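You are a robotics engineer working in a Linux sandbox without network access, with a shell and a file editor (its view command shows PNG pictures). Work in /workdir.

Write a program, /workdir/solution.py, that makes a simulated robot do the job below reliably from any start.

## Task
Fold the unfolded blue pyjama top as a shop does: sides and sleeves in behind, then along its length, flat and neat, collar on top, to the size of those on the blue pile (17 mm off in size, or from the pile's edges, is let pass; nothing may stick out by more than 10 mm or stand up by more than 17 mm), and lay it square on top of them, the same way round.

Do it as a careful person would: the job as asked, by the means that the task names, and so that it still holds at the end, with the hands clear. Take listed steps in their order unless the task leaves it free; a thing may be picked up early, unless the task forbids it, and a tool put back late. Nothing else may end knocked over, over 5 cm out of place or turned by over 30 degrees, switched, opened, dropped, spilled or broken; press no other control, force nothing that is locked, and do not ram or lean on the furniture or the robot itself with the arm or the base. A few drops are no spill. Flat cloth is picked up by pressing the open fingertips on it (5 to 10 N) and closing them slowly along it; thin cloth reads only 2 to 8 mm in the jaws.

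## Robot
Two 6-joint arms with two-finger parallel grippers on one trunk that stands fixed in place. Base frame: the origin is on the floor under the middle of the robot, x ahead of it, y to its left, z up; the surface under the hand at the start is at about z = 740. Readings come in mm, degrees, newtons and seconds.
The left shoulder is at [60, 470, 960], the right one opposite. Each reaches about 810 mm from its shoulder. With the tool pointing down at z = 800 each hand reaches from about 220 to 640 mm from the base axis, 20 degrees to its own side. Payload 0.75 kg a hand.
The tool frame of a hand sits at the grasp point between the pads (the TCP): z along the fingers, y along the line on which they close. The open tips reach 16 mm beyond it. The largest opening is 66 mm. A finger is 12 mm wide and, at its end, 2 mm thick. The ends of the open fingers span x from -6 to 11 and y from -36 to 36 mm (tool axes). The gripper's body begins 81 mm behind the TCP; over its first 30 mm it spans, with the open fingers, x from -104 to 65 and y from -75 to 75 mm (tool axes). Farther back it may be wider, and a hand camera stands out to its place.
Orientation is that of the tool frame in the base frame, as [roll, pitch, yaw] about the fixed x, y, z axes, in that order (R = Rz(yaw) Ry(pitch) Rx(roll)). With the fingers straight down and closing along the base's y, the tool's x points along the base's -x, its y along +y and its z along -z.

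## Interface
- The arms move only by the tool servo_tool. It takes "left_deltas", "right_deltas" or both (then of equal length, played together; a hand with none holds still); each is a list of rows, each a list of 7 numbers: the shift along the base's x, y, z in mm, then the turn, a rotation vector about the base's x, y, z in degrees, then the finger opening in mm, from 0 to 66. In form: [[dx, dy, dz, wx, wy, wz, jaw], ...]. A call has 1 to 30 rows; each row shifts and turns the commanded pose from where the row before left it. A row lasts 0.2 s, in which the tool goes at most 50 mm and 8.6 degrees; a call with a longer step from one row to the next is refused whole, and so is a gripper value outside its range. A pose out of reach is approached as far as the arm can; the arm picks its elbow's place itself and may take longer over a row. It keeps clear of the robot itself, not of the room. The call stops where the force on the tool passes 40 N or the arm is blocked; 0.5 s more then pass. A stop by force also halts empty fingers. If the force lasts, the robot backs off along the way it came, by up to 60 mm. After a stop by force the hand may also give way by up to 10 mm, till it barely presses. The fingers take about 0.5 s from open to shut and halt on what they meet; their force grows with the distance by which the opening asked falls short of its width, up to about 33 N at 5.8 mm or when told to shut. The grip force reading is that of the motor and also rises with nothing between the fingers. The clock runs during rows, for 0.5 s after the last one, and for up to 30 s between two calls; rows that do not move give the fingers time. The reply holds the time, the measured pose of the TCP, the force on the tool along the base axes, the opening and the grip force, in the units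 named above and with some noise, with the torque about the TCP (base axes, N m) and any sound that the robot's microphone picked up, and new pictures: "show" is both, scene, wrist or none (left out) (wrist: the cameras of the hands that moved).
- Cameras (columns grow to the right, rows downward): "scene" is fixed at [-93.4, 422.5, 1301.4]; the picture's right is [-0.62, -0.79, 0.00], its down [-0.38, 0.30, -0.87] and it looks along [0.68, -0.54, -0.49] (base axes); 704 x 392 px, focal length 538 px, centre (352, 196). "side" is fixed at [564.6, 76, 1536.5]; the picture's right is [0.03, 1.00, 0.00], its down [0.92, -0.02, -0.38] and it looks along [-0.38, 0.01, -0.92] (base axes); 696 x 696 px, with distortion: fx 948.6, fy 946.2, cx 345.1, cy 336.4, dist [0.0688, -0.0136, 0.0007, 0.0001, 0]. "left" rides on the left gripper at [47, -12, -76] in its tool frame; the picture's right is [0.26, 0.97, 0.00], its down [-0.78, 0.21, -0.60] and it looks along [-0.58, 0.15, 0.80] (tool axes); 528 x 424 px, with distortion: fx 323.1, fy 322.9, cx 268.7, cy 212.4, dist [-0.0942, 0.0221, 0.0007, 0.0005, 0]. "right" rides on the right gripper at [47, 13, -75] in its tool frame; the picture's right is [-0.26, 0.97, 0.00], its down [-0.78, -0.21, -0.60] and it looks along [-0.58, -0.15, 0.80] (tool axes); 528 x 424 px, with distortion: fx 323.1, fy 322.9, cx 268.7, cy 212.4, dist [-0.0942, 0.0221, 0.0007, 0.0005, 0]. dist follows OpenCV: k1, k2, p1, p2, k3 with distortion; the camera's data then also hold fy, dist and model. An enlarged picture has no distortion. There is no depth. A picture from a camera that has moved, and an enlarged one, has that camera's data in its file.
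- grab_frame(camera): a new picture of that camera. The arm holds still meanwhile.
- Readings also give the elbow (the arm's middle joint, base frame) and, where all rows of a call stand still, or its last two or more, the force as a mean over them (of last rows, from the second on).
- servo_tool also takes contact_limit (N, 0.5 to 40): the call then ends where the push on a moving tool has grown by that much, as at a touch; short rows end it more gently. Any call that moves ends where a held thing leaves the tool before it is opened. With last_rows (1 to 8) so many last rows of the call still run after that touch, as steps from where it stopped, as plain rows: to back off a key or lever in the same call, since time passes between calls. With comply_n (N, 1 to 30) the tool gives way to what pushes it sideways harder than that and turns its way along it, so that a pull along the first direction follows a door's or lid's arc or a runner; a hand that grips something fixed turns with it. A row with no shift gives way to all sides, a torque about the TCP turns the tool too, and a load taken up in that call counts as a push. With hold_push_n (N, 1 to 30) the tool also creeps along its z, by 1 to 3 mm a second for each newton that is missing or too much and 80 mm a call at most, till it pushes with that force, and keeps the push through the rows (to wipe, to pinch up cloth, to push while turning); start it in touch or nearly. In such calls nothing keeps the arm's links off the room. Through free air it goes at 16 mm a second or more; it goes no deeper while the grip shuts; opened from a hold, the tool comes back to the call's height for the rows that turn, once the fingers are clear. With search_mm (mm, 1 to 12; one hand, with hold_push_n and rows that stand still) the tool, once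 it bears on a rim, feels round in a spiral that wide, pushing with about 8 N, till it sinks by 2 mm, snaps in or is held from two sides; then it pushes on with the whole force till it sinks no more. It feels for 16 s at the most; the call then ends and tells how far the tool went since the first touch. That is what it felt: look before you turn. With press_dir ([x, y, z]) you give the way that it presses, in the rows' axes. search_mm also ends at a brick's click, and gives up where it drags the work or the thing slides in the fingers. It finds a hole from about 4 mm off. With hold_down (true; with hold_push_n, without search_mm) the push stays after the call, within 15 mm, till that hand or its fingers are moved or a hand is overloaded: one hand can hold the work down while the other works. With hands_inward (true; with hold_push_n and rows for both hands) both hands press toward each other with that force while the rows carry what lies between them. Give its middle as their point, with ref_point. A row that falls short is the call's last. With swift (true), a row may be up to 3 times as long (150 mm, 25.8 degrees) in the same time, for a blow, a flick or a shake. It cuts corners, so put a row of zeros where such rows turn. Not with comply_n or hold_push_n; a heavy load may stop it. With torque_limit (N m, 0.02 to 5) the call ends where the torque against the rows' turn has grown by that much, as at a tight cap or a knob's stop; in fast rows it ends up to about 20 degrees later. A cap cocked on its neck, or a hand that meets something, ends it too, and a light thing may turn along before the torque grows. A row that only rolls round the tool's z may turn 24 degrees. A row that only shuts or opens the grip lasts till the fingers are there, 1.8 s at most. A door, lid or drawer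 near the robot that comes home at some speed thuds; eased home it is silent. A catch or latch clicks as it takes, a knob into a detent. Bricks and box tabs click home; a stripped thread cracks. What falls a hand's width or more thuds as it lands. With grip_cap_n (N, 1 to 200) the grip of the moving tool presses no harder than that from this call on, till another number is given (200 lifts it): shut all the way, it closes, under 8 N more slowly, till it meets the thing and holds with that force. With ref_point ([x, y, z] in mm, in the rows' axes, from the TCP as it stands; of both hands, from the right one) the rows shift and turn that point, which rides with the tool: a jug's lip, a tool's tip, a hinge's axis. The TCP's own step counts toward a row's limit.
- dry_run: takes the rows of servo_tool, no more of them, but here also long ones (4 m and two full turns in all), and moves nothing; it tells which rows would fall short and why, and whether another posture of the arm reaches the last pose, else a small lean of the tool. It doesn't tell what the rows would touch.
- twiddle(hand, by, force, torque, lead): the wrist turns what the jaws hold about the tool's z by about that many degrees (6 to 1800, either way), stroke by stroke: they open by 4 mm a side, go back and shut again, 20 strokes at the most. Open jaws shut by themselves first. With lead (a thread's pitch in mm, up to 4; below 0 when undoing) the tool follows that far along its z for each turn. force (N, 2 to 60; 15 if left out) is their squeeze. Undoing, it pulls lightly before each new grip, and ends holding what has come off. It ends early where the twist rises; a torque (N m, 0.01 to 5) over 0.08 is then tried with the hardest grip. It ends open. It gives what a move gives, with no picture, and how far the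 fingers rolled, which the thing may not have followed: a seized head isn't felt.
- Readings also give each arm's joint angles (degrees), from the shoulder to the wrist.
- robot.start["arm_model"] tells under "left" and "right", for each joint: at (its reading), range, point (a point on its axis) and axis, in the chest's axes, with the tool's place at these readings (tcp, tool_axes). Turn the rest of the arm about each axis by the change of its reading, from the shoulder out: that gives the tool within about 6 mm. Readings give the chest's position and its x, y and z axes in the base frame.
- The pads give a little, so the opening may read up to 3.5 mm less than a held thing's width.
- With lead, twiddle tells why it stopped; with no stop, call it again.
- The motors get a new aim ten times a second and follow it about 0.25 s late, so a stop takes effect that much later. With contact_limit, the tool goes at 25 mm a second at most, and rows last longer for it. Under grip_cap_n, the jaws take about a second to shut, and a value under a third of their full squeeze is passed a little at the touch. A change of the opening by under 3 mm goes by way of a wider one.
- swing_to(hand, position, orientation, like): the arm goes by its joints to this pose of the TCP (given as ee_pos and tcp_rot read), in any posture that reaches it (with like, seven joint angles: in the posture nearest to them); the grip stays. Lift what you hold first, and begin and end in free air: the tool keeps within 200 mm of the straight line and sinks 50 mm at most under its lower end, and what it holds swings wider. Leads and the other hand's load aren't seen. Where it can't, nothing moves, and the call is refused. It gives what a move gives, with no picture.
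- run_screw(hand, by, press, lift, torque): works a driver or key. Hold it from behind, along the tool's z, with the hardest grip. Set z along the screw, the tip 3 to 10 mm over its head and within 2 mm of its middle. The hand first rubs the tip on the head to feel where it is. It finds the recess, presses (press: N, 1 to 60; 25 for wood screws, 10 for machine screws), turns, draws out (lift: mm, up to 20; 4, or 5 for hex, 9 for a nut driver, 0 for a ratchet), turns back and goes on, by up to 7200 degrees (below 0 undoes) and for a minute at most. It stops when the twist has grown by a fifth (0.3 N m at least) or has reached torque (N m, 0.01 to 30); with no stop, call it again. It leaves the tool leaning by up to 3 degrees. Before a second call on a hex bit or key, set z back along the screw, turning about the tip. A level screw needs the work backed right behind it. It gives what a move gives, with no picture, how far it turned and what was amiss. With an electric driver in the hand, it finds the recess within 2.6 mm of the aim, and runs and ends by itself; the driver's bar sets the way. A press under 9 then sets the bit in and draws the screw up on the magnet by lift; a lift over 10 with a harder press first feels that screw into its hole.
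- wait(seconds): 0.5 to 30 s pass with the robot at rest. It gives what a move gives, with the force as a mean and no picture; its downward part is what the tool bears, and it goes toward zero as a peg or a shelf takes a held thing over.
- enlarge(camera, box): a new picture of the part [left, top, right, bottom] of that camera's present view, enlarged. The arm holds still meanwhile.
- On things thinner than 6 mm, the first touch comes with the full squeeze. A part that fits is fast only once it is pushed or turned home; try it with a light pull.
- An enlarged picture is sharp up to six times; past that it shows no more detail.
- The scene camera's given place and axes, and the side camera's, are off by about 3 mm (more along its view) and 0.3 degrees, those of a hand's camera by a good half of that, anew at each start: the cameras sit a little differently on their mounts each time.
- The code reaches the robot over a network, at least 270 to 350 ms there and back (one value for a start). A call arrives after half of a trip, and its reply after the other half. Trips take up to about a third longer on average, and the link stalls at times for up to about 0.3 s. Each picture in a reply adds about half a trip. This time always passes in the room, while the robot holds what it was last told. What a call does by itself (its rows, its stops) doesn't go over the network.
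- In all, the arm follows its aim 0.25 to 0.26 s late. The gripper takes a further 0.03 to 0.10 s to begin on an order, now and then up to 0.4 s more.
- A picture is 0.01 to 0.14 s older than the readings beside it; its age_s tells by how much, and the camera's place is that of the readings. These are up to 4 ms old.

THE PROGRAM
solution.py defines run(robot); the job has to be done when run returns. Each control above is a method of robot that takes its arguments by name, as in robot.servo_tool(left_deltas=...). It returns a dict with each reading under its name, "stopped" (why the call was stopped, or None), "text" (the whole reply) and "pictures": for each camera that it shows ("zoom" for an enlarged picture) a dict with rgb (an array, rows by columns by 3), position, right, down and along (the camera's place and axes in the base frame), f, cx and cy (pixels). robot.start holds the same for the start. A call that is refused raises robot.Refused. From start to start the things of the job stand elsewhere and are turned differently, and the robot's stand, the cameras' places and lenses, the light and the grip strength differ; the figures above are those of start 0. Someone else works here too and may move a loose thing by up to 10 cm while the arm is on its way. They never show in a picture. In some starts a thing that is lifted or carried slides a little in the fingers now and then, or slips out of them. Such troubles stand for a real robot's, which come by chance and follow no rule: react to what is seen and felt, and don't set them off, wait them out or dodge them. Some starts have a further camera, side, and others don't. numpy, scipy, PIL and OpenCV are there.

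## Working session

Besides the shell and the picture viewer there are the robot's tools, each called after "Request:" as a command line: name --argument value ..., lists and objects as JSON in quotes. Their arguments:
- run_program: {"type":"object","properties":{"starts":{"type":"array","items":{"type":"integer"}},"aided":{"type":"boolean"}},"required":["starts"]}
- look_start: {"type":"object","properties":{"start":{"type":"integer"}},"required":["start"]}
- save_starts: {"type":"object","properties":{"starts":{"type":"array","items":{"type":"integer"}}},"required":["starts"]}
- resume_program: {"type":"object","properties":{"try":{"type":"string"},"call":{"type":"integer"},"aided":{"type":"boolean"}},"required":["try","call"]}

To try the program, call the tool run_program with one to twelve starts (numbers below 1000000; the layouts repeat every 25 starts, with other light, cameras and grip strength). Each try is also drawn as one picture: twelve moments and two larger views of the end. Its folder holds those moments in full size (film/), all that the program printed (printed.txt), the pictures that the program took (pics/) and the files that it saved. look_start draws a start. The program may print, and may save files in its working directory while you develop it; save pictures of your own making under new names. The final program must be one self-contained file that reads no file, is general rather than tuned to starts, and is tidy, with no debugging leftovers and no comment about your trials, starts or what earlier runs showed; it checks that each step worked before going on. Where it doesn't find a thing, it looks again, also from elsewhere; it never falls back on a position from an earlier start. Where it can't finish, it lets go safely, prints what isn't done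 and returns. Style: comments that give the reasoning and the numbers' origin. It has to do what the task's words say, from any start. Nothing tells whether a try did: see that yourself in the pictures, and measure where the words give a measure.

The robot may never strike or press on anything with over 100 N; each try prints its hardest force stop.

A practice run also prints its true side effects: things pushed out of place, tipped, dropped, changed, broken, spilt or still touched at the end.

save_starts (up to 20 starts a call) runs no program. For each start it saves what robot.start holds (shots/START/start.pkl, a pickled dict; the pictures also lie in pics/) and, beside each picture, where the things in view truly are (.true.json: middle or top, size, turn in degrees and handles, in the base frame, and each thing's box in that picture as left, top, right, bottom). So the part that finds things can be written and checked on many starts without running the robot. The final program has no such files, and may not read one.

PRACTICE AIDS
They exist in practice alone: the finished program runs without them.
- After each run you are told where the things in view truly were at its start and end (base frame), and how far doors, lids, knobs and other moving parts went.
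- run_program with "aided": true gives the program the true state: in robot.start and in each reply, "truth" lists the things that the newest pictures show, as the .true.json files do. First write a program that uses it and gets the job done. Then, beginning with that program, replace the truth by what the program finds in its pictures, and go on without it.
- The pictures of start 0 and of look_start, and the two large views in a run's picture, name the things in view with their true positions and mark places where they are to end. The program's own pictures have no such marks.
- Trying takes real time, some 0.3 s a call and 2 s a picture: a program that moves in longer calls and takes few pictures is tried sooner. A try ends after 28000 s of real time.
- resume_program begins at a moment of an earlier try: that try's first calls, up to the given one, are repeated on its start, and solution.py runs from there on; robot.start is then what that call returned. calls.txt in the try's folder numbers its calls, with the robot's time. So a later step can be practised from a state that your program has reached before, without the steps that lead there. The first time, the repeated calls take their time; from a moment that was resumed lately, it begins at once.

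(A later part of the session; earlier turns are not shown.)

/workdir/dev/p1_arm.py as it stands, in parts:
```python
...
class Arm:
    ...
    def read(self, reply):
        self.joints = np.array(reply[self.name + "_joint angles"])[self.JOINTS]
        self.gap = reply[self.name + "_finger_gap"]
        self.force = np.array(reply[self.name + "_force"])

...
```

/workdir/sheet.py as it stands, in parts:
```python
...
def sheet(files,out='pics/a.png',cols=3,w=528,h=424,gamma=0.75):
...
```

```bash
cd /workdir && ls && cat mk.sh && wc -l dev/*.py && cat dev/p1_arm.py
```

```text
__pycache__
camfit.py
colors.py
dev
fake.py
geo.py
jerr.py
jfit.py
jfit2.py
jfit3.py
mk.sh
mont.py
pics
runs
sheet.py
shots
solution.py
start0
summ.py
t_cal.py
t_model.py
t_shape.py
tmpl.py
#!/bin/bash
cd /workdir; cat dev/p1_arm.py dev/p2_vision.py dev/p3_shapes.py dev/p4_motion.py $(for f in "$@"; do echo dev/$f.py; done) dev/dbg.py > solution.py; python3 -m py_compile solution.py; date
   49 dev/dbg.py
   21 dev/e1.py
   16 dev/e2.py
   73 dev/e3.py
   23 dev/kin.py
   50 dev/lib0.py
  131 dev/p1_arm.py
  218 dev/p2_vision.py
   39 dev/p3_shapes.py
   72 dev/p4_motion.py
  692 total
import numpy as np
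import cv2
from scipy.spatial.transform import Rotation

UP = np.array([0.0, 0.0, 1.0])
TIP = 16.0            # the fingertips reach this far beyond the TCP
WIDE_OPEN = 66.0


class Trouble(Exception):
    """A step that could not be done; the text says which."""


def turn(rotvec_deg):
    return Rotation.from_rotvec(rotvec_deg, degrees=True).as_matrix()


def turn_of(matrix):
    return Rotation.from_matrix(matrix).as_rotvec(degrees=True)


def heading(angle_deg):
    """The level unit vector with this angle from the base's x."""
    return np.array([np.cos(np.radians(angle_deg)), np.sin(np.radians(angle_deg)), 0.0])


def angle_of(vector):
    return float(np.degrees(np.arctan2(vector[1], vector[0])))


def wrap(angle_deg):
    return (angle_deg + 180.0) % 360.0 - 180.0


def tool(yaw=0.0, lean=0.0, toward=0.0):
    """Tool axes: fingers down and closing along y, turned by yaw, then the tips leaned toward a heading."""
    return turn(lean * heading(toward - 90.0)) @ turn(yaw * UP) @ np.diag([-1.0, 1.0, -1.0])


class Arm:
    """One arm: its kinematics, the errors of its readings, and the command it was last given.

    The motors' readings are off by a fixed angle in each joint, which the
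    calibration finds. All planning is in true poses of the point between the
    fingertips; this class turns those into the rows of servo_tool.
    """

    JOINTS = [0, 1, 3, 4, 5, 6]     # the third entry of the readings is a dummy
    # Friction leaves each joint this many degrees behind its command (measured in free air).
    LAG = np.array([0.15, 1.0, 0.45, 0.1, 0.22, 0.05])

    def __init__(self, name, start):
        self.name = name
        self.side = 1.0 if name == "left" else -1.0
        model, chest = start["arm_model"][name], np.array(start["chest position"])
        self.at = np.array(model["at"])[self.JOINTS]
        axis = np.array(model["axis"])[self.JOINTS]
        self.axis = axis / np.linalg.norm(axis, axis=1)[:, None]
        self.point = np.array(model["point"])[self.JOINTS] + chest
        self.limits = np.array(model["range"])[self.JOINTS].T
        self.tcp0 = np.array(model["tcp"]) + chest
        self.axes0 = Rotation.from_matrix(np.array(model["tool_axes"]).T).as_matrix()
        self.shoulder = self.point[1]
        self.offset = np.zeros(6)       # true joint angles less read ones
        self.drag = np.zeros(6)         # -1..1: the way each joint last moved
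        self.bias = np.zeros(6)         # what the command needs beyond LAG
        self.unsure = False             # the robot has changed the command by an amount not known
        self.jaw = WIDE_OPEN
        self.read(start)
        self.command = self.forward(self.joints)[:2]
        self.aim = self.pose()

    def forward(self, joints):
        """TCP, tool axes and Jacobian (mm and degrees per degree)."""
        rot, shift, axes, points = np.eye(3), np.zeros(3), [], []
        for axis, point, step in zip(self.axis, self.point, turn(self.axis * (joints - self.at)[:, None])):
            axes.append(rot @ axis)
            points.append(rot @ point + shift)
            shift = shift + rot @ (point - step @ point)
            rot = rot @ step
        tcp, axes = rot @ self.tcp0 + shift, np.array(axes)
        return tcp, rot @ self.axes0, np.vstack([np.radians(np.cross(axes, tcp - np.array(points))).T, axes.T])

    def inverse(self, tcp, axes, joints):
        """Joint angles for a pose, by damped Newton steps from a guess, and what is left of the error."""
        weight = np.array([1.0, 1.0, 1.0, 3.0, 3.0, 3.0])     # a degree counts as 3 mm, the hand being 200 mm long
        for _ in range(30):
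            place, rot, jacobian = self.forward(joints)
            error = np.r_[tcp - place, turn_of(axes @ rot.T)] * weight
            if np.abs(error).max() < 0.03:
                break
            jacobian = jacobian * weight[:, None]
            step = np.linalg.solve(jacobian.T @ jacobian + 0.01 * np.eye(6), jacobian.T @ error)
            joints = np.clip(joints + step / max(1.0, np.abs(step).max() / 15.0), *self.limits)
        return joints, float(np.linalg.norm(error))

    def read(self, reply):
        self.joints = np.array(reply[self.name + "_joint angles"])[self.JOINTS]
        self.gap = reply[self.name + "_finger_gap"]
        self.force = np.array(reply[self.name + "_force"])

    def pose(self):
        """The true point between the fingertips and the true tool axes."""
        tcp, axes, _ = self.forward(self.joints + self.offset)
        return tcp + TIP * axes[:, 2], axes

    def rows(self, path):
        """Rows for a path of (tip, axes, jaw), the command running ahead by each joint's lag."""
        rows, joints = [], self.joints
        for tip, axes, jaw in path:
            goal = self.inverse(tip - TIP * axes[:, 2], axes, joints + self.offset)[0] - self.offset
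            self.drag = np.clip(self.drag + (goal - joints) / 0.3, -1.0, 1.0)
            joints = goal
            place, rot, _ = self.forward(joints + self.LAG * self.drag + self.bias)
            shift, spin = place - self.command[0], turn_of(rot @ self.command[1].T)
            share = 1.0 / max(1.0, np.linalg.norm(shift) / 49.0, np.linalg.norm(spin) / 8.5)     # a row's limits
            self.command = (self.command[0] + share * shift, turn(share * spin) @ self.command[1])
            self.aim, self.jaw = (tip, axes), float(np.clip(jaw, 0.0, WIDE_OPEN))
            rows.append([*(share * shift).tolist(), *(share * spin).tolist(), self.jaw])
        return rows

    def learn_bias(self, gain):
        """After a move through free air: take in by how much the joints missed their command."""
        commanded = self.inverse(*self.command, self.joints)[0]
        self.bias += gain * (commanded - self.joints - self.LAG * self.drag - self.bias)

    def reset_command(self, depth=0.0):
        """After a call in which the robot changed the command itself: it lies this far beyond the tool."""
        place, rot, _ = self.forward(self.joints + self.bias)
        self.command = (place - depth * UP, rot)
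        self.aim = self.pose()
```

```bash
cd /workdir && cat dev/p2_vision.py dev/p3_shapes.py dev/p4_motion.py
```

```text
# ---------------------------------------------------------------- seeing

class View:
    """A picture, the place of its camera, and the points where blue cloth borders on the table."""

    def __init__(self, picture, camera, arm=None):
        self.camera, self.arm = camera, arm
        self.rgb = picture["rgb"]
        self.lens = np.array([[picture["f"], 0, picture["cx"]], [0, picture.get("fy", picture["f"]), picture["cy"]],
                              [0, 0, 1.0]])
        self.dist = np.array(picture.get("dist", np.zeros(5)), float)
        self.given = (np.array(picture["position"], float),
                      np.array([picture["right"], picture["down"], picture["along"]], float).T)
        if arm is not None:     # keep a hand camera's place in the tool's frame
            self.joints = arm.joints
            tcp, axes, _ = arm.forward(self.joints)
            self.given = (axes.T @ (self.given[0] - tcp), axes.T @ self.given[1])

    def segment(self, cast):
        """Sort the pixels; cast is the ratio of blue to red that this camera gives to white."""
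        smooth = cv2.GaussianBlur(self.rgb.astype(np.float32), (0, 0), 0.9)
        red, blue = smooth[..., 0] * cast, smooth[..., 2]
        # The cloth has 1.73 times as much blue as red and the table as much of each; the
        # robot's black parts stay under 58 of 255.
        self.lit = smooth.max(axis=2) > 58
        self.cloth = cv2.morphologyEx(((blue > 1.32 * red) & self.lit).astype(np.uint8), cv2.MORPH_OPEN,
                                      np.ones((3, 3), np.uint8))
        self.bare = self.lit & (blue < 1.2 * red)
        contours = [c[:, 0] for c in cv2.findContours(self.cloth, cv2.RETR_LIST, cv2.CHAIN_APPROX_NONE)[0]
                    if len(c) > 60]
        pixels = np.vstack([c[::3] for c in contours] + [np.zeros((0, 2))]).astype(np.float32)
        along = np.vstack([(np.roll(c, -3, 0) - np.roll(c, 3, 0))[::3] for c in contours] + [np.zeros((0, 2))])
        outward = np.c_[-along[:, 1], along[:, 0]] / np.maximum(np.linalg.norm(along, axis=1), 1e-6)[:, None]
        self.edge = self.outward = np.zeros((0, 3))
        if len(pixels) == 0:
            return
        # Across a true edge the surplus of blue falls to nothing while red rises; where a
        # finger hides the cloth, red falls too. The edge is where half of the surplus is gone.
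        steps = np.arange(-4.0, 5.1, 1.0)
        probe = (pixels[:, None] + steps[:, None] * outward[:, None]).astype(np.float32)
        surplus, reds = (cv2.remap(layer, probe, None, cv2.INTER_LINEAR, borderValue=0) for layer in (blue - red, red))
        inside, outside = surplus[:, :2].mean(axis=1), surplus[:, -2:].mean(axis=1)
        good = (inside > 15) & (outside < 0.35 * inside)
        good &= (reds[:, -2:].min(axis=1) > 1.1 * reds[:, :2].mean(axis=1)) & (reds[:, 0] > 0)
        good &= reds.min(axis=1) > 0.55 * reds[:, 0]
        level = (surplus - outside[:, None]) / np.maximum(inside - outside, 1.0)[:, None]
        shift = steps[0] - 0.5 + np.clip(2.0 * level - 0.5, 0.0, 1.0).sum(axis=1)
        if good.any():
            pixels = (pixels + shift[:, None] * outward)[good]
            self.edge = self.rays(pixels)
            self.outward = self.rays(pixels + outward[good]) - self.edge

    def rays(self, pixels):
        """Directions through pixels, in the camera's axes."""
        flat = cv2.undistortPoints(np.asarray(pixels, float).reshape(-1, 1, 2), self.lens, self.dist)[:, 0]
        return np.c_[flat, np.ones(len(flat))]

    def place(self, mount):
        """Put the camera where it truly is, given the error of its mount (a shift and a turn)."""
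        self.origin, self.axes = self.given[0] + mount[:3], turn(mount[3:]) @ self.given[1]
        self.frame = np.eye(3)
        if self.arm is not None:
            self.tcp, self.frame, self.jacobian = self.arm.forward(self.joints + self.arm.offset)
            self.origin, self.axes = self.tcp + self.frame @ self.origin, self.frame @ self.axes

    def on_plane(self, rays, height):
        """Where rays meet a level plane, and their directions in the base frame."""
        ways = rays @ self.axes.T
        return self.origin + ways * ((height - self.origin[2]) / np.minimum(ways[:, 2], -1e-3))[:, None], ways

    def sample(self, layer, points):
        """A layer of the picture at points of the room; 0 where they are out of view."""
        local = (points - self.origin) @ self.axes
        depth = np.maximum(local[..., 2], 1e-3)
        x, y = local[..., 0] / depth, local[..., 1] / depth
        r2 = np.minimum(x * x + y * y, 4.0)
        k1, k2, p1, p2, _ = self.dist
        grow = 1 + k1 * r2 + k2 * r2 * r2
        u = self.lens[0, 0] * (x * grow + 2 * p1 * x * y + p2 * (r2 + 2 * x * x)) + self.lens[0, 2]
        v = self.lens[1, 1] * (y * grow + 2 * p2 * x * y + p1 * (r2 + 2 * y * y)) + self.lens[1, 2]
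        grid = np.clip(np.stack([u, v], axis=-1), -9.0, 9999.0).astype(np.float32)
        grid[r2 >= 4.0] = -9.0
        return cv2.remap(layer, grid, None, cv2.INTER_LINEAR, borderValue=0)


def place_points(points, pose):
    """Points of a thing's own frame in the base frame; pose is x, y and the turn in degrees."""
    return np.asarray(points, float) @ turn(pose[2] * UP)[:2, :2].T + pose[:2]


def own_points(points, pose):
    return (np.asarray(points, float)[..., :2] - pose[:2]) @ turn(pose[2] * UP)[:2, :2]


def nearest_side(points, outward, polygon, use=None):
    """For each edge point the nearest side of an anticlockwise polygon that faces the same way.

    Gives the side, how far along it the point lies, its outward normal and the distance.
    """
    sides = np.roll(polygon, -1, axis=0) - polygon
    normals = np.c_[sides[:, 1], -sides[:, 0]] / np.linalg.norm(sides, axis=1)[:, None]
    offsets = points[:, None] - polygon
    share = np.clip((offsets * sides).sum(axis=2) / (sides * sides).sum(axis=1), 0.0, 1.0)
    distance = np.linalg.norm(offsets - share[..., None] * sides, axis=2)
    distance[outward @ normals.T < 0.7 * np.linalg.norm(outward, axis=1)[:, None]] = 1e4
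    if use is not None:
        distance[:, ~use] = 1e4
    side, each = distance.argmin(axis=1), np.arange(len(points))
    return side, share[each, side], normals[side], distance[each, side]


class Eyes:
    """Takes pictures and fits outlines to them, and with the outlines the errors of arms and cameras."""

    # How far off each thing may be: a joint's reading in degrees, a camera's mount in mm and degrees.
    JOINT_SPREAD = [1.0, 0.8, 1.0, 2.5, 2.0, 2.0]
    HAND_MOUNT_SPREAD = [1.5, 1.5, 1.5, 0.25, 0.25, 0.25]
    FIXED_MOUNT_SPREAD = [3.0, 3.0, 5.0, 0.3, 0.3, 0.3]

    def __init__(self, start, arms):
        self.arms = arms
        self.cameras = list(start["pictures"])
        self.slots, spread = {}, []
        for key, values in ([((name, "joints"), self.JOINT_SPREAD) for name in arms]
                            + [((c, "mount"), self.HAND_MOUNT_SPREAD if c in arms else self.FIXED_MOUNT_SPREAD)
                               for c in self.cameras] + [("table", [2.0])]):
            self.slots[key] = slice(len(spread), len(spread) + len(values))
            spread += values
        self.errors = np.zeros(len(spread))
        self.certainty = np.diag(np.array(spread) ** -2.0)
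        self.cast = {}
        for camera, picture in start["pictures"].items():      # the white table is the reddest thing in view
            pixels = cv2.GaussianBlur(picture["rgb"].astype(np.float32), (0, 0), 1.5).reshape(-1, 3)
            grey = pixels[np.abs(np.log((pixels[:, 2] + 1) / (pixels[:, 0] + 1))) < 0.3]
            white = grey[grey[:, 0] > np.percentile(grey[:, 0], 93)]
            self.cast[camera] = float(np.median(white[:, 2] / white[:, 0]))

    @property
    def table(self):
        return 740.0 + float(self.errors[self.slots["table"]][0])

    def views(self, reply):
        found = []
        for camera, picture in reply["pictures"].items():
            view = View(picture, camera, self.arms.get(camera))
            view.segment(self.cast[camera])
            found.append(view)
        self.place(found)
        return found

    def place(self, views):
        for name, arm in self.arms.items():
            arm.offset = self.errors[self.slots[name, "joints"]].copy()
        for view in views:
            view.place(self.errors[self.slots[view.camera, "mount"]])

    def plan(self, views, points):
        """For a grid of points: 1 where the views show cloth, -1 where bare table, 0 where neither."""
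        votes = sum(v.sample(v.cloth.astype(np.float32) - v.bare, points) for v in views)
        return np.clip(votes, -1.0, 1.0)

    def fit(self, views, outline, guess, spread, height, gates=(25, 12, 6, 4, 3), calibrate=False, use=None):
        """Fit the numbers of outline(numbers), a polygon at this height over the table, to the views' edges.

        Gauss-Newton; edge points farther off than the gate of a round are left out.
        With calibrate, the errors of arms and cameras are fitted along and kept.
        Gives the numbers, their standard errors and the edge points that were matched.
        """
        guess, count = np.array(guess, float), len(self.errors)
        numbers, known = guess.copy(), self.errors.copy()
        free = slice(0 if calibrate else count, None)
        for gate in gates:
            self.place(views)
            polygon = outline(numbers)
            moves = np.stack([(outline(numbers + 0.01 * e) - polygon) / 0.01 for e in np.eye(len(numbers))], axis=-1)
            normal = np.diag(np.r_[np.zeros(count), np.array(spread, float) ** -2.0])
            normal[:count, :count] = self.certainty
            pull = normal @ np.r_[known - self.errors, guess - numbers]
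            matched = [np.zeros((0, 4))]
            for view in views:
                points, ways = view.on_plane(view.edge, self.table + height)
                outward = view.on_plane(view.edge + view.outward, self.table + height)[0] - points
                side, share, n, distance = nearest_side(points[:, :2], outward[:, :2], polygon, use)
                near = distance < gate
                if near.sum() < 5:
                    continue
                points, ways, outward, side, share, n = (a[near] for a in (points, ways, outward, side, share, n))
                miss = ((points[:, :2] - polygon[side]) * n).sum(axis=1)
                # How the miss changes when the ray is shifted, then when the camera is shifted and turned.
                slope = np.c_[n, -(n * ways[:, :2]).sum(axis=1) / ways[:, 2]]
                rows = np.zeros((len(miss), len(pull)))
                twist = np.radians(np.cross(points - view.origin, slope))
                rows[:, self.slots[view.camera, "mount"]] = np.c_[slope @ view.frame, twist @ view.frame]
                if view.arm is not None:
                    twist = np.radians(np.cross(points - view.tcp, slope))
                    rows[:, self.slots[view.camera, "joints"]] = np.c_[slope, twist] @ view.jacobian
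                rows[:, self.slots["table"]] = -slope[:, 2:]
                moved = (moves[side] * (1 - share)[:, None, None]
                         + moves[(side + 1) % len(polygon)] * share[:, None, None])
                rows[:, count:] = -(moved * n[..., None]).sum(axis=1)
                # A point is good to about a pixel, and to the cloth's thickness where seen at a slant. Its
                # neighbours share its error, so a picture counts as no more than 40 independent points.
                error2 = 0.5 + (outward * outward).sum(axis=1) * 0.5 + 2.0 * slope[:, 2] ** 2
                weight = (1 - (distance[near] / gate) ** 2) ** 2 / error2 * min(0.4, 40.0 / len(miss))
                normal += rows.T @ (rows * weight[:, None])
                pull -= rows.T @ (miss * weight)
                matched.append(np.c_[points[:, :2], side, miss])
            covariance = np.linalg.inv(normal[free, free])
            step = covariance @ pull[free]
            numbers += step[-len(numbers):]
            if calibrate:
                self.errors += step[:count]
        if calibrate:
            self.certainty = np.linalg.inv(covariance[:count, :count])
        self.place(views)
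        return numbers, np.sqrt(np.diag(covariance))[-len(numbers):], np.vstack(matched)


# ---------------------------------------------------------------- the top's shape

# The left half of a short-sleeved top, in its own frame: the origin is the middle of the hem and
# the collar lies toward -x. Hem corner, armpit, the cuff's two ends (the outer one is blunt),
# shoulder, the collar's foot and tip, and the neckline. The fit scales it to the top that is seen.
HALF_TOP = np.array([(0, 166), (-263, 166), (-247, 202.5), (-339, 260), (-348, 251), (-381, 196.5), (-410, 140),
                     (-440, 64), (-451, 53), (-438, 32), (-434, 0)], float)
FLAT_HEIGHT = 4.0       # of the flat top's edge over the table


def top_outline(numbers):
    """numbers: x, y, turn, and by how many percent the top is longer and wider than HALF_TOP."""
    whole = np.vstack([HALF_TOP, HALF_TOP[-2::-1] * [1, -1]])
    return place_points(whole * (1 + numbers[3:5] / 100.0), numbers)


def table_grid(height, cell, x=(100.0, 800.0), y=(-560.0, 720.0)):
    xs, ys = np.meshgrid(np.arange(*x, cell), np.arange(*y, cell), indexing="ij")
    return np.dstack([xs, ys, np.full_like(xs, height)])


def search_top(eyes, views):
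    """A rough pose of the flat top: its shape is slid and turned over the plan of the table."""
    cell, reach = 8.0, 44
    grid = table_grid(eyes.table + FLAT_HEIGHT, cell)
    plan = np.pad(eyes.plan(views, grid), reach)
    best = (-np.inf, None)
    for angle in range(-180, 180, 5):
        hem = 225.0 * heading(angle)[:2]
        corners = top_outline(np.r_[hem, angle, 0, 0])[:, ::-1] / cell + reach
        shape = cv2.fillPoly(np.zeros((2 * reach + 1,) * 2, np.float32), [np.round(corners).astype(np.int32)], 1.0)
        rim = cv2.dilate(shape, np.ones((9, 9), np.uint8)) - shape
        score = cv2.matchTemplate(plan, shape - rim, cv2.TM_CCORR)
        row, column = np.unravel_index(score.argmax(), score.shape)
        if score[row, column] > best[0]:
            best = (score[row, column], np.r_[grid[row, column, :2] + hem, angle])
    return best[1]


# ---------------------------------------------------------------- moving

class Rig:
    """The robot with its two arms and its eyes."""

    def __init__(self, robot):
        self.robot = robot
        self.left, self.right = Arm("left", robot.start), Arm("right", robot.start)
        self.arms = [self.left, self.right]
        self.eyes = Eyes(robot.start, {arm.name: arm for arm in self.arms})

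    def take(self, reply):
        for arm in self.arms:
            arm.read(reply)
        return self.eyes.views(reply)

    def grab(self, *cameras):
        return [view for camera in cameras if camera in self.eyes.cameras
                for view in self.take(self.robot.grab_frame(camera=camera))]

    @staticmethod
    def paths(ways, pace):
        """One pose a row through each arm's waypoints (tip, axes, jaw); the arms pass them together."""
        paths = {arm: [] for arm in ways}
        now = {arm: (*arm.aim, arm.jaw) for arm in ways}
        for k in range(max(len(way) for way in ways.values())):
            goals = {arm: way[min(k, len(way) - 1)] for arm, way in ways.items()}
            spins = {arm: turn_of(goals[arm][1] @ now[arm][1].T) for arm in ways}
            count = int(np.ceil(max(max(np.linalg.norm(goals[arm][0] - now[arm][0]) / pace,
                                        np.linalg.norm(spins[arm]) / 7.0, 1.0) for arm in ways) - 0.05))
            for arm, (tip, _, jaw) in goals.items():
                tip0, axes0, jaw0 = now[arm]
                paths[arm] += [(tip0 + (tip - tip0) * s, turn(spins[arm] * s) @ axes0, jaw)
                               for s in np.arange(1, count + 1) / count]
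            now = goals
        return paths

    def move(self, ways, pace=42.0, show="none", rest=0, free=True):
        """Go through the waypoints at pace mm a row, rest for some rows, and give the views asked for."""
        paths = {arm: path + path[-1:] * rest for arm, path in self.paths(ways, pace).items()}
        rows = {arm: arm.rows(path) for arm, path in paths.items()}
        count = len(next(iter(rows.values())))
        for first in range(0, count, 30):
            reply = self.robot.servo_tool(show=show if first + 30 >= count else "none",
                                          **{arm.name + "_deltas": r[first:first + 30] for arm, r in rows.items()})
            views = self.take(reply)
            if reply["stopped"]:
                for arm in ways:
                    arm.reset_command()
                raise Trouble("a move was stopped: " + reply["stopped"])
        for arm in ways if free else ():
            arm.learn_bias(1.0 if arm.unsure else 0.6)
            arm.unsure = False
        return views

    def press(self, paths, force, show="none"):
        """Follow one pose a row while the tools press down with this force."""
        rows = {}
        for arm, path in paths.items():
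            last, rows[arm.name + "_deltas"] = arm.aim, []
            for tip, axes, jaw in path:
                rows[arm.name + "_deltas"].append([*(tip - last[0]).tolist(), *turn_of(axes @ last[1].T).tolist(),
                                                   float(jaw)])
                last, arm.jaw = (tip, axes), float(jaw)
        views = self.take(self.robot.servo_tool(hold_push_n=force, press_dir=[0, 0, -1], show=show, **rows))
        for arm in paths:
            arm.reset_command(depth=force * 1.5)
            arm.drag[1] = 1.0
            arm.unsure = True
        return views
```

```bash
cd /workdir && cat dev/dbg.py dev/e3.py sheet.py geo.py; ls runs/006_start7 runs/006_start7/*
```

```text
import os, pickle, time, traceback
np.set_printoptions(precision=1, suppress=True, linewidth=200)
class Spy:
    """development only: logs calls and views"""
    def __init__(s, robot):
        s.r=robot; s.start=robot.start; s.Refused=robot.Refused; s.f=open('log.txt','w'); s.t0=time.time(); s.tag=''; s.views=[]; s.last=robot.start; s.n=0
        s.num=int(os.getcwd().split('start')[-1].split('_')[0]) if 'start' in os.getcwd() else 0
    def say(s,*a): print(*a,file=s.f,flush=True)
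    def __getattr__(s,name):
        def f(**kw):
            s.last=getattr(s.r,name)(**kw); s.n+=1; s.kw=kw; s.name=name; return s.last
        return f
def spy_on(robot):
    global SPY
    SPY=Spy(robot); take=Rig.take
    def take2(rig,reply):
        v=take(rig,reply); s=SPY
        import sys
        fr=sys._getframe(1); names=[]
        while fr and len(names)<1:
            if fr.f_code.co_name not in('move','press','grab','<listcomp>','take2'): names.append(fr.f_code.co_name)
            fr=fr.f_back
        line=f"#{s.n} {reply['time_s']:.1f}s rt{time.time()-s.t0:.0f} {names[0]} {s.tag}"
        for a in rig.arms:
            if a.name+'_deltas' in getattr(s,'kw',{}):
                p,R=a.pose(); line+=f" | {a.name[0]} {p} e={p-a.aim[0]} F={a.force} gap={a.gap}"
        if reply['stopped']: line+=' STOP '+reply['stopped'][:80]
        if s.name!='grab_frame': s.say(line)
        for w in v: s.views.append((s.n,s.tag or names[0],w))
        for t in reply.get('truth') or []:
            if t['name'].startswith('unf') and getattr(s,'lt',None)!=t.get('own_corners'):
                s.lt=t.get('own_corners'); s.say('   truth',np.array(t['own_corners']).astype(int).tolist(),'neck',t['neck'],'top',t['top_z'],'open',t['lies_open'])
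        s.rig=rig
        return v
    Rig.take=take2
    return SPY
def spy_save():
    s=SPY
    if not hasattr(s,'rig'): return
    s.rig.eyes.place([w for _,_,w in s.views])
    pickle.dump(dict(errors=s.rig.eyes.errors,certainty=s.rig.eyes.certainty,cast=s.rig.eyes.cast,extra=getattr(s,'__dict__').get('extra'),
       views=[dict(n=n,tag=t,camera=w.camera,rgb=w.rgb,origin=w.origin,axes=w.axes,lens=w.lens,dist=w.dist,given=w.given,joints=getattr(w,'joints',None)) for n,t,w in s.views]),open('log.pkl','wb'))
def run(robot):
    spy=spy_on(robot)
    try: main(spy)
    except Exception: spy.say(traceback.format_exc()); print(traceback.format_exc()[-300:])
    finally: spy_save()

def P(*a): return np.array(a,float)
def lean_for(arm,tip,yaw,reach=585):
    d=tip-arm.shoulder; az=angle_of(d)
    for lean in np.arange(0,60,1.):
        R=tool(yaw,lean,az)
        if np.linalg.norm(d-216*R[:,2])<reach: break
    return R
def calibrate(rig):
    V=rig.eyes.views(rig.robot.start)
    for l,r in (((P(270,120,1150),tool(-15,0,0)),(P(270,-160,1150),tool(15,0,0))),
                ((P(330,130,860),tool(-50,0,0)),(P(330,-190,860),tool(50,0,0))),
                ((P(430,130,900),tool(-20,-15,0)),(P(430,-190,900),tool(20,-15,0)))):
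        V+=rig.move({rig.left:[(*l,66)],rig.right:[(*r,66)]},show='wrist',rest=1)
    g=search_top(rig.eyes,V)
    n,sd,m=rig.eyes.fit(V,top_outline,np.r_[g,0,0],[50,50,10,.4,.4],FLAT_HEIGHT,gates=(60,60,45,30,20,12,8,5,4,3,3),calibrate=True)
    SPY.say('top',n,sd,len(m),m[:,3].std(),'table',rig.eyes.table,rig.left.offset,rig.right.offset)
    for a in rig.arms: a.aim=a.pose()
    return n
def W(pose,u,v,z): return np.r_[place_points([u,v],pose),z]
def survey(rig):
    V=rig.move({rig.left:[(P(280,130,1100),tool(-20),66)],rig.right:[(P(280,-170,1100),tool(20),66)]},show='both',rest=1)
    return V+rig.grab('side')
VAR={ # inner finger (u,v), outward angle from +v toward +u, opening, slide share, lean at pick, peak
 0:((-337,241),0,34,1,0,.7),
 1:((-301,218),32,30,1,0,.7),
 2:((-298,222),122,22,0,0,.7),
 3:((-301,218),32,40,1,30,.7),
 4:((-337,232),0,20,1,0,.7),
 5:((-262,192),32,30,1,0,.7),
 6:((-337,241),0,34,1,0,.95),
 7:((-337,245),0,26,0,0,.55),
}
def fold(rig,arm,pose,var):
    (gu,gv),ang,w,slide,lean,peak=var; sg=arm.side; T=rig.eyes.table; vc=99
    def cdir(a): return heading(pose[2]+sg*(90-a))
    def yaw(a): return (angle_of(cdir(a))-90+90)%180-90
    c=cdir(ang); centre=(w/2+1)*(ang<90)
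    R=tool(yaw(ang),lean,angle_of(-c))
    def at(z): return W(pose,gu,sg*gv,z)+c*centre
    SPY.tag='hover'
    V=rig.move({arm:[(at(T+90),R,w),(at(T+35),R,w)]},show='wrist',rest=1)
    use=np.zeros(21,bool); use[:7]=True; use=use if sg>0 else np.r_[use[-2::-1],False]
    n,sd,m=rig.eyes.fit(V,top_outline,pose,[4,4,1,.01,.01],FLAT_HEIGHT,gates=(15,10,6,4),use=use); SPY.say('  refit',W(n,gu,sg*gv,0)-W(pose,gu,sg*gv,0),len(m)); pose=n
    SPY.tag='down'; low=np.sin(np.radians(lean))*(w/2+2)
    rig.move({arm:[(at(T+9+low),R,w)]},pace=15,rest=1)
    e=at(0)-arm.pose()[0]; e[2]=0; p0=arm.aim[0]+e*.8
    SPY.tag='press'; rig.press({arm:[(p0,R,w)]*7},6,show='wrist')
    p0,R0=arm.aim; k=4
    SPY.tag='close'; rig.press({arm:[(p0-c*slide*w/2*i/k,R0,w*(1-i/k)) for i in range(1,k+1)]},6,show='wrist')
    v0=gv+(1-slide)*centre*np.cos(np.radians(ang))*0; L=v0-vc
    a1=-ang if ang<90 else 180-ang
    def wp(s):
        v=vc+L*np.cos(np.pi*s); z=T+6+10*s+peak*L*np.sin(np.pi*s)**1.0*(1-.3*np.abs(np.cos(np.pi*s)))
        p=W(pose,gu,sg*v,z); y=yaw(ang)+((yaw(a1)-yaw(ang)+90)%180-90)*s*(ang<90)
        return (p,tool(y,lean*(1-2*s),angle_of(-c)) if s<.5 else lean_for(arm,p,y),0)
    SPY.tag='lift'; rig.move({arm:[wp(s) for s in (.1,.2,.3)]},pace=25,show='wrist')
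    SPY.tag='over'; rig.move({arm:[wp(s) for s in (.4,.5,.6,.7,.8,.9,1)]},pace=25,show='both',rest=1)
    p,R=arm.aim; d=-cdir(0)
    SPY.tag='open'; rig.move({arm:[(p+d*12,R,30)]},pace=6,rest=2,show='wrist')
    SPY.tag='up'; rig.move({arm:[(p+d*14+UP*50,R,30)]},pace=20,show='wrist')
    return pose
def main(robot):
    rig=Rig(robot); var=VAR[robot.num//25]
    pose=calibrate(rig)
    rig.move({rig.left:[(P(280,230,1000),tool(-20),66)]})
    SPY.say(robot.dry_run(right_deltas=[[0,0,0,0,0,0,66]])['text'][:300])
    pose=fold(rig,rig.right,pose,var)
    SPY.tag='survey1'; V=survey(rig)
    use=np.zeros(21,bool); use[:12]=True; use[20]=True
    n,sd,m=rig.eyes.fit(V,top_outline,pose,[20,20,5,.01,.01],FLAT_HEIGHT,use=use); SPY.say('moved',n-pose,len(m)); pose=n
    pose=fold(rig,rig.left,pose,var)
    SPY.tag='survey2'; V=survey(rig); SPY.extra=pose
import sys, cv2, numpy as np, glob
def sheet(files,out='pics/a.png',cols=3,w=528,h=424,gamma=0.75):
    ims=[]
    for f in files:
        im=cv2.imread(f) if isinstance(f,str) else f[:,:,::-1]
        k=min(w/im.shape[1],h/im.shape[0]); im=cv2.resize(im,None,fx=k,fy=k,interpolation=cv2.INTER_AREA if k<1 else cv2.INTER_CUBIC)
        im=(255*(im/255.)**gamma).astype(np.uint8)
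        c=np.zeros((h,w,3),np.uint8); c[:im.shape[0],:im.shape[1]]=im[:h,:w]
        if isinstance(f,str): cv2.putText(c,f.split('/')[-1][:-4],(4,16),0,.55,(0,255,255),1)
        ims.append(c)
    while len(ims)%cols: ims.append(np.zeros((h,w,3),np.uint8))
    cv2.imwrite(out,np.vstack([np.hstack(ims[i:i+cols]) for i in range(0,len(ims),cols)]))
if __name__=='__main__':
    d=glob.glob(f'/workdir/runs/{sys.argv[1]}*')[0]
    sheet([f for n in sys.argv[2:] for f in sorted(glob.glob(f'{d}/pics/{n}*.png'))])
import numpy as np, cv2, pickle
def proj(p,P):
    P=np.asarray(P,float); d=P-np.asarray(p['position'])
    z=d@np.asarray(p['along']); x=d@np.asarray(p['right'])/z; y=d@np.asarray(p['down'])/z
    if 'dist' in p:
        k1,k2,p1,p2,k3=p['dist']; r=x*x+y*y; g=1+k1*r+k2*r*r+k3*r**3
        x,y=x*g+2*p1*x*y+p2*(r+2*x*x), y*g+p1*(r+2*y*y)+2*p2*x*y
    return np.stack([p['f']*x+p['cx'],p.get('fy',p['f'])*y+p['cy']],-1),z
def top(p,z=742,x=(100,900),y=(-600,700),s=1.0):
    X,Y=np.meshgrid(np.arange(x[1],x[0],-s),np.arange(y[1],y[0],-s),indexing='ij')
    uv,d=proj(p,np.stack([X,Y,np.full_like(X,z)],-1)); uv[d<1]=-1
    return cv2.remap(p['rgb'],uv[...,0].astype('f4'),uv[...,1].astype('f4'),cv2.INTER_LINEAR)
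def grid(im,x=(100,900),y=(-600,700),s=1.0):
    im=im.copy()
    for gx in range(100,1000,100):
        r=int((x[1]-gx)/s); cv2.line(im,(0,r),(im.shape[1],r),(255,255,0),1); cv2.putText(im,str(gx),(2,r-2),0,.45,(255,255,0),1)
    for gy in range(-600,800,100):
        c=int((y[1]-gy)/s); cv2.line(im,(c,0),(c,im.shape[0]),(255,255,0),1); cv2.putText(im,str(gy),(c+2,12),0,.45,(255,255,0),1)
    return im
def load(i): return pickle.load(open(f'/workdir/shots/{i}/start.pkl','rb'))
runs/006_start7/calls.txt
runs/006_start7/film.png
runs/006_start7/log.pkl
runs/006_start7/log.txt
runs/006_start7/printed.txt
runs/006_start7/solution.py

runs/006_start7:
calls.txt
film
film.png
log.pkl
log.txt
pics
printed.txt
solution.py

runs/006_start7/film:
00_0s.png
01_7s.png
02_7s.png
03_12s.png
04_12s.png
05_18s.png
06_18s.png
07_24s.png
08_24s.png
09_31s.png
10_31s.png
11_32s.png

runs/006_start7/pics:
000_left.json
000_left.png
000_right.json
000_right.png
000_scene.json
000_scene.png
000_side.json
000_side.png
001_left.json
001_left.png
001_right.json
001_right.png
002_left.json
002_left.png
002_right.json
002_right.png
003_left.json
003_left.png
003_right.json
003_right.png
007_right.json
007_right.png
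010_right.json
010_right.png
011_right.json
011_right.png
013_right.json
013_right.png
014_right.json
014_right.png
014_scene.json
014_scene.png
015_right.json
015_right.png
016_right.json
016_right.png
017_left.json
017_left.png
017_right.json
017_right.png
017_scene.json
017_scene.png
018_side.json
018_side.png
```

```bash
cd /workdir && sed -i 's/        for arm in self.arms:\n            arm.read(reply)//' dev/p4_motion.py && python3 - <<'E'
s=open('dev/p4_motion.py').read()
s=s.replace("""        for arm in self.arms:
            arm.read(reply)
        return""","""        if "left_joint angles" in reply:
            for arm in self.arms:
                arm.read(reply)
        return""")
open('dev/p4_motion.py','w').write(s)
E
cat runs/006_start7/log.txt | cut -c1-230; echo; grep -E "press|close|lift" runs/006_start107/log.txt runs/006_start182/log.txt runs/006_start157/log.txt | cut -c1-200
python3 - <<'E'
import sys; sys.path.insert(0,'/workdir')
from sheet import sheet
sheet([f'/workdir/runs/006_start{s}/pics/018_side.png' for s in (7,157,32,57,82,132)],w=560,h=560)
E
```

```text
#1 1.8s rt4 calibrate  | l [ 271.1  118.9 1149.8] e=[ 1.1 -1.1 -0.2] F=[-2.9  4.7 -3.7] gap=66.0 | r [ 270.3 -159.  1150.2] e=[0.3 1.  0.2] F=[-0.7 -1.5 -2.8] gap=66.0
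   truth [[613, 186, 742], [680, -141, 742], [359, -295, 743], [256, 199, 743]] neck [221.0, -65.0, 742.0] top 748.0 open 1.0
#2 4.8s rt9 calibrate  | l [326.2 133.9 857.1] e=[-3.8  3.9 -2.9] F=[-0.1 -0.2  1.6] gap=66.0 | r [ 326.4 -194.5  858.4] e=[-3.6 -4.5 -1.6] F=[1.4 0.5 2.7] gap=66.0
#3 7.4s rt13 calibrate  | l [428.8 131.6 896.9] e=[-1.2  1.6 -3.1] F=[-4.6  3.  -1.3] gap=66.0 | r [ 429.7 -190.5  897.1] e=[-0.3 -0.5 -2.9] F=[-4.3 -2.8 -0.8] gap=66.0
top [651.5  22.1  11.6  -0.    0.1] [0.9 1.3 0.1 0.2 0.2] 1882 0.7641953890970035 table 741.639129305583 [ 0.8  0.  -0.2 -1.7 -1.5 -0. ] [ 1.5  1.  -0.8 -3.6 -0.8  1.6]
#4 9.7s rt16 main  | l [ 282.4  227.3 1006.6] e=[ 2.4 -2.7  6.6] F=[ 3.4 -2.5  1.2] gap=66.0
every row is in reach
#6 12.4s rt20 fold hover | r [ 371.8 -299.4  778. ] e=[-1.9  0.2  1.3] F=[0.1 0.5 1.5] gap=34.0
  refit [ 1.1 -0.9  0. ] 67
#7 14.1s rt22 fold down | r [ 374.5 -301.4  751.7] e=[-0.4 -1.   1. ] F=[-2.5 -1.6  2.1] gap=34.0
#8 16.3s rt39 fold press | r [ 377.5 -299.6  738.5] e=[  2.7   0.8 -12.1] F=[-4.4 -1.8 11.6] gap=33.8
   truth [[613, 186, 742], [680, -141, 742], [361, -293, 740], [256, 199, 743]] neck [221.0, -66.0, 742.0] top 748.0 open 1.0
#9 18.1s rt67 fold close | r [ 375.8 -283.9  739. ] e=[-1.7 15.8  0.5] F=[-1.6 -3.5  8.6] gap=1.7
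   truth [[609, 184, 742], [683, -140, 742], [362, -287, 740], [253, 191, 742]] neck [224.0, -75.0, 742.0] top 753.0 open 1.0
#10 20.3s rt103 fold lift | r [ 354.1 -225.8  816. ] e=[-5.1 -0.3 -0.9] F=[ 0.4  0.2 -2.7] gap=1.7
   truth [[609, 184, 742], [683, -140, 742], [342, -230, 816], [253, 191, 742]] neck [224.0, -75.0, 742.0] top 825.0 open 1.0
#11 24.1s rt154 fold over | r [313.4  -7.  752.5] e=[ 0.4 -2.1 -5.1] F=[-2.4 -5.3  1.8] gap=1.7
   truth [[610, 184, 742], [667, -74, 747], [302, -9, 755], [253, 191, 742]] neck [225.0, -75.0, 742.0] top 765.0 open 0.82
#12 26.1s rt181 fold open | r [309.7   7.2 755.7] e=[-0.8  0.4 -1.9] F=[-1.4 -3.4  0.7] gap=29.8
   truth [[610, 184, 742], [666, -73, 747], [309, 2, 754], [253, 191, 742]] neck [225.0, -75.0, 742.0] top 764.0 open 0.81
#13 27.8s rt188 fold up | r [310.4   8.7 802.2] e=[ 0.4 -0.1 -5.5] F=[-0.7 -1.2 -2.1] gap=29.8
#14 30.8s rt194 survey survey1 | l [ 280.6  126.3 1098.7] e=[ 0.6 -3.7 -1.3] F=[-1.7  4.  -2.5] gap=66.0 | r [ 281.9 -167.5 1108.9] e=[1.9 2.5 8.9] F=[ 0.2 -0.2 -1.5] gap=65.8
Traceback (most recent call last):
  File "solution.py", line 580, in run
    try: main(spy)
         ~~~~^^^^^
  File "solution.py", line 529, in main
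    SPY.tag='survey1'; V=survey(rig)
                         ~~~~~~^^^^^
  File "solution.py", line 483, in survey
    return V+rig.grab('side')
             ~~~~~~~~^^^^^^^^
  File "solution.py", line 409, in grab
    for view in self.take(self.robot.grab_frame(camera=camera))]
                ~~~~~~~~~^^^^^^^^^^^^^^^^^^^^^^^^^^^^^^^^^^^^^^
  File "solution.py", line 552, in take2
    v=take(rig,reply); s=SPY
  File "solution.py", line 404, in take
    arm.read(reply)
    ~~~~~~~~^^^^^^^
  File "solution.py", line 98, in read
    self.joints = np.array(reply[self.name + "_joint angles"])[self.JOINTS]
                           ~~~~~^^^^^^^^^^^^^^^^^^^^^^^^^^^^^
KeyError: 'left_joint angles'


runs/006_start107/log.txt:#8 16.4s rt44 fold press | r [ 376.4 -281.4  741.8] e=[ 2.8  1.9 -7.4] F=[-3.9 -2.   9.8] gap=20.5
runs/006_start107/log.txt:#9 18.2s rt70 fold close | r [ 375.5 -274.4  741.8] e=[-0.9  7.  -0.1] F=[-0.9 -3.7  6.1] gap=0.0
runs/006_start107/log.txt:#10 20.5s rt92 fold lift | r [ 358.1 -218.7  811.3] e=[-1.9  0.3  0.1] F=[-0.4 -0.2 -2.7] gap=0.0
runs/006_start182/log.txt:#8 16.4s rt43 fold press | r [ 377.7 -299.4  740.9] e=[ 1.7  1.2 -7.9] F=[-4.  -2.5  8.7] gap=25.8
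runs/006_start182/log.txt:#9 23.2s rt162 fold close | r [ 379.2 -297.9  741.2] e=[1.5 1.5 0.3] F=[-3.4 -1.1  7.6] gap=0.0
runs/006_start182/log.txt:#10 25.5s rt179 fold lift | r [ 359.5 -231.9  801.1] e=[-1.2 -3.9 -1.1] F=[ 0.1 -0.6 -2.1] gap=0.0
runs/006_start157/log.txt:#8 16.4s rt44 fold press | r [ 378.3 -298.6  742.2] e=[ 2.1  1.4 -6.1] F=[-3.5 -2.6  9.9] gap=33.9
runs/006_start157/log.txt:#9 18.2s rt69 fold close | r [ 376.7 -283.7  742.7] e=[-1.7 14.9  0.5] F=[-2.1 -2.6  7.6] gap=1.4
runs/006_start157/log.txt:#10 20.4s rt98 fold lift | r [ 357.9 -226.1  837.6] e=[-2.5 -0.9 -0.6] F=[ 0.1 -0.6 -2.8] gap=1.4
```

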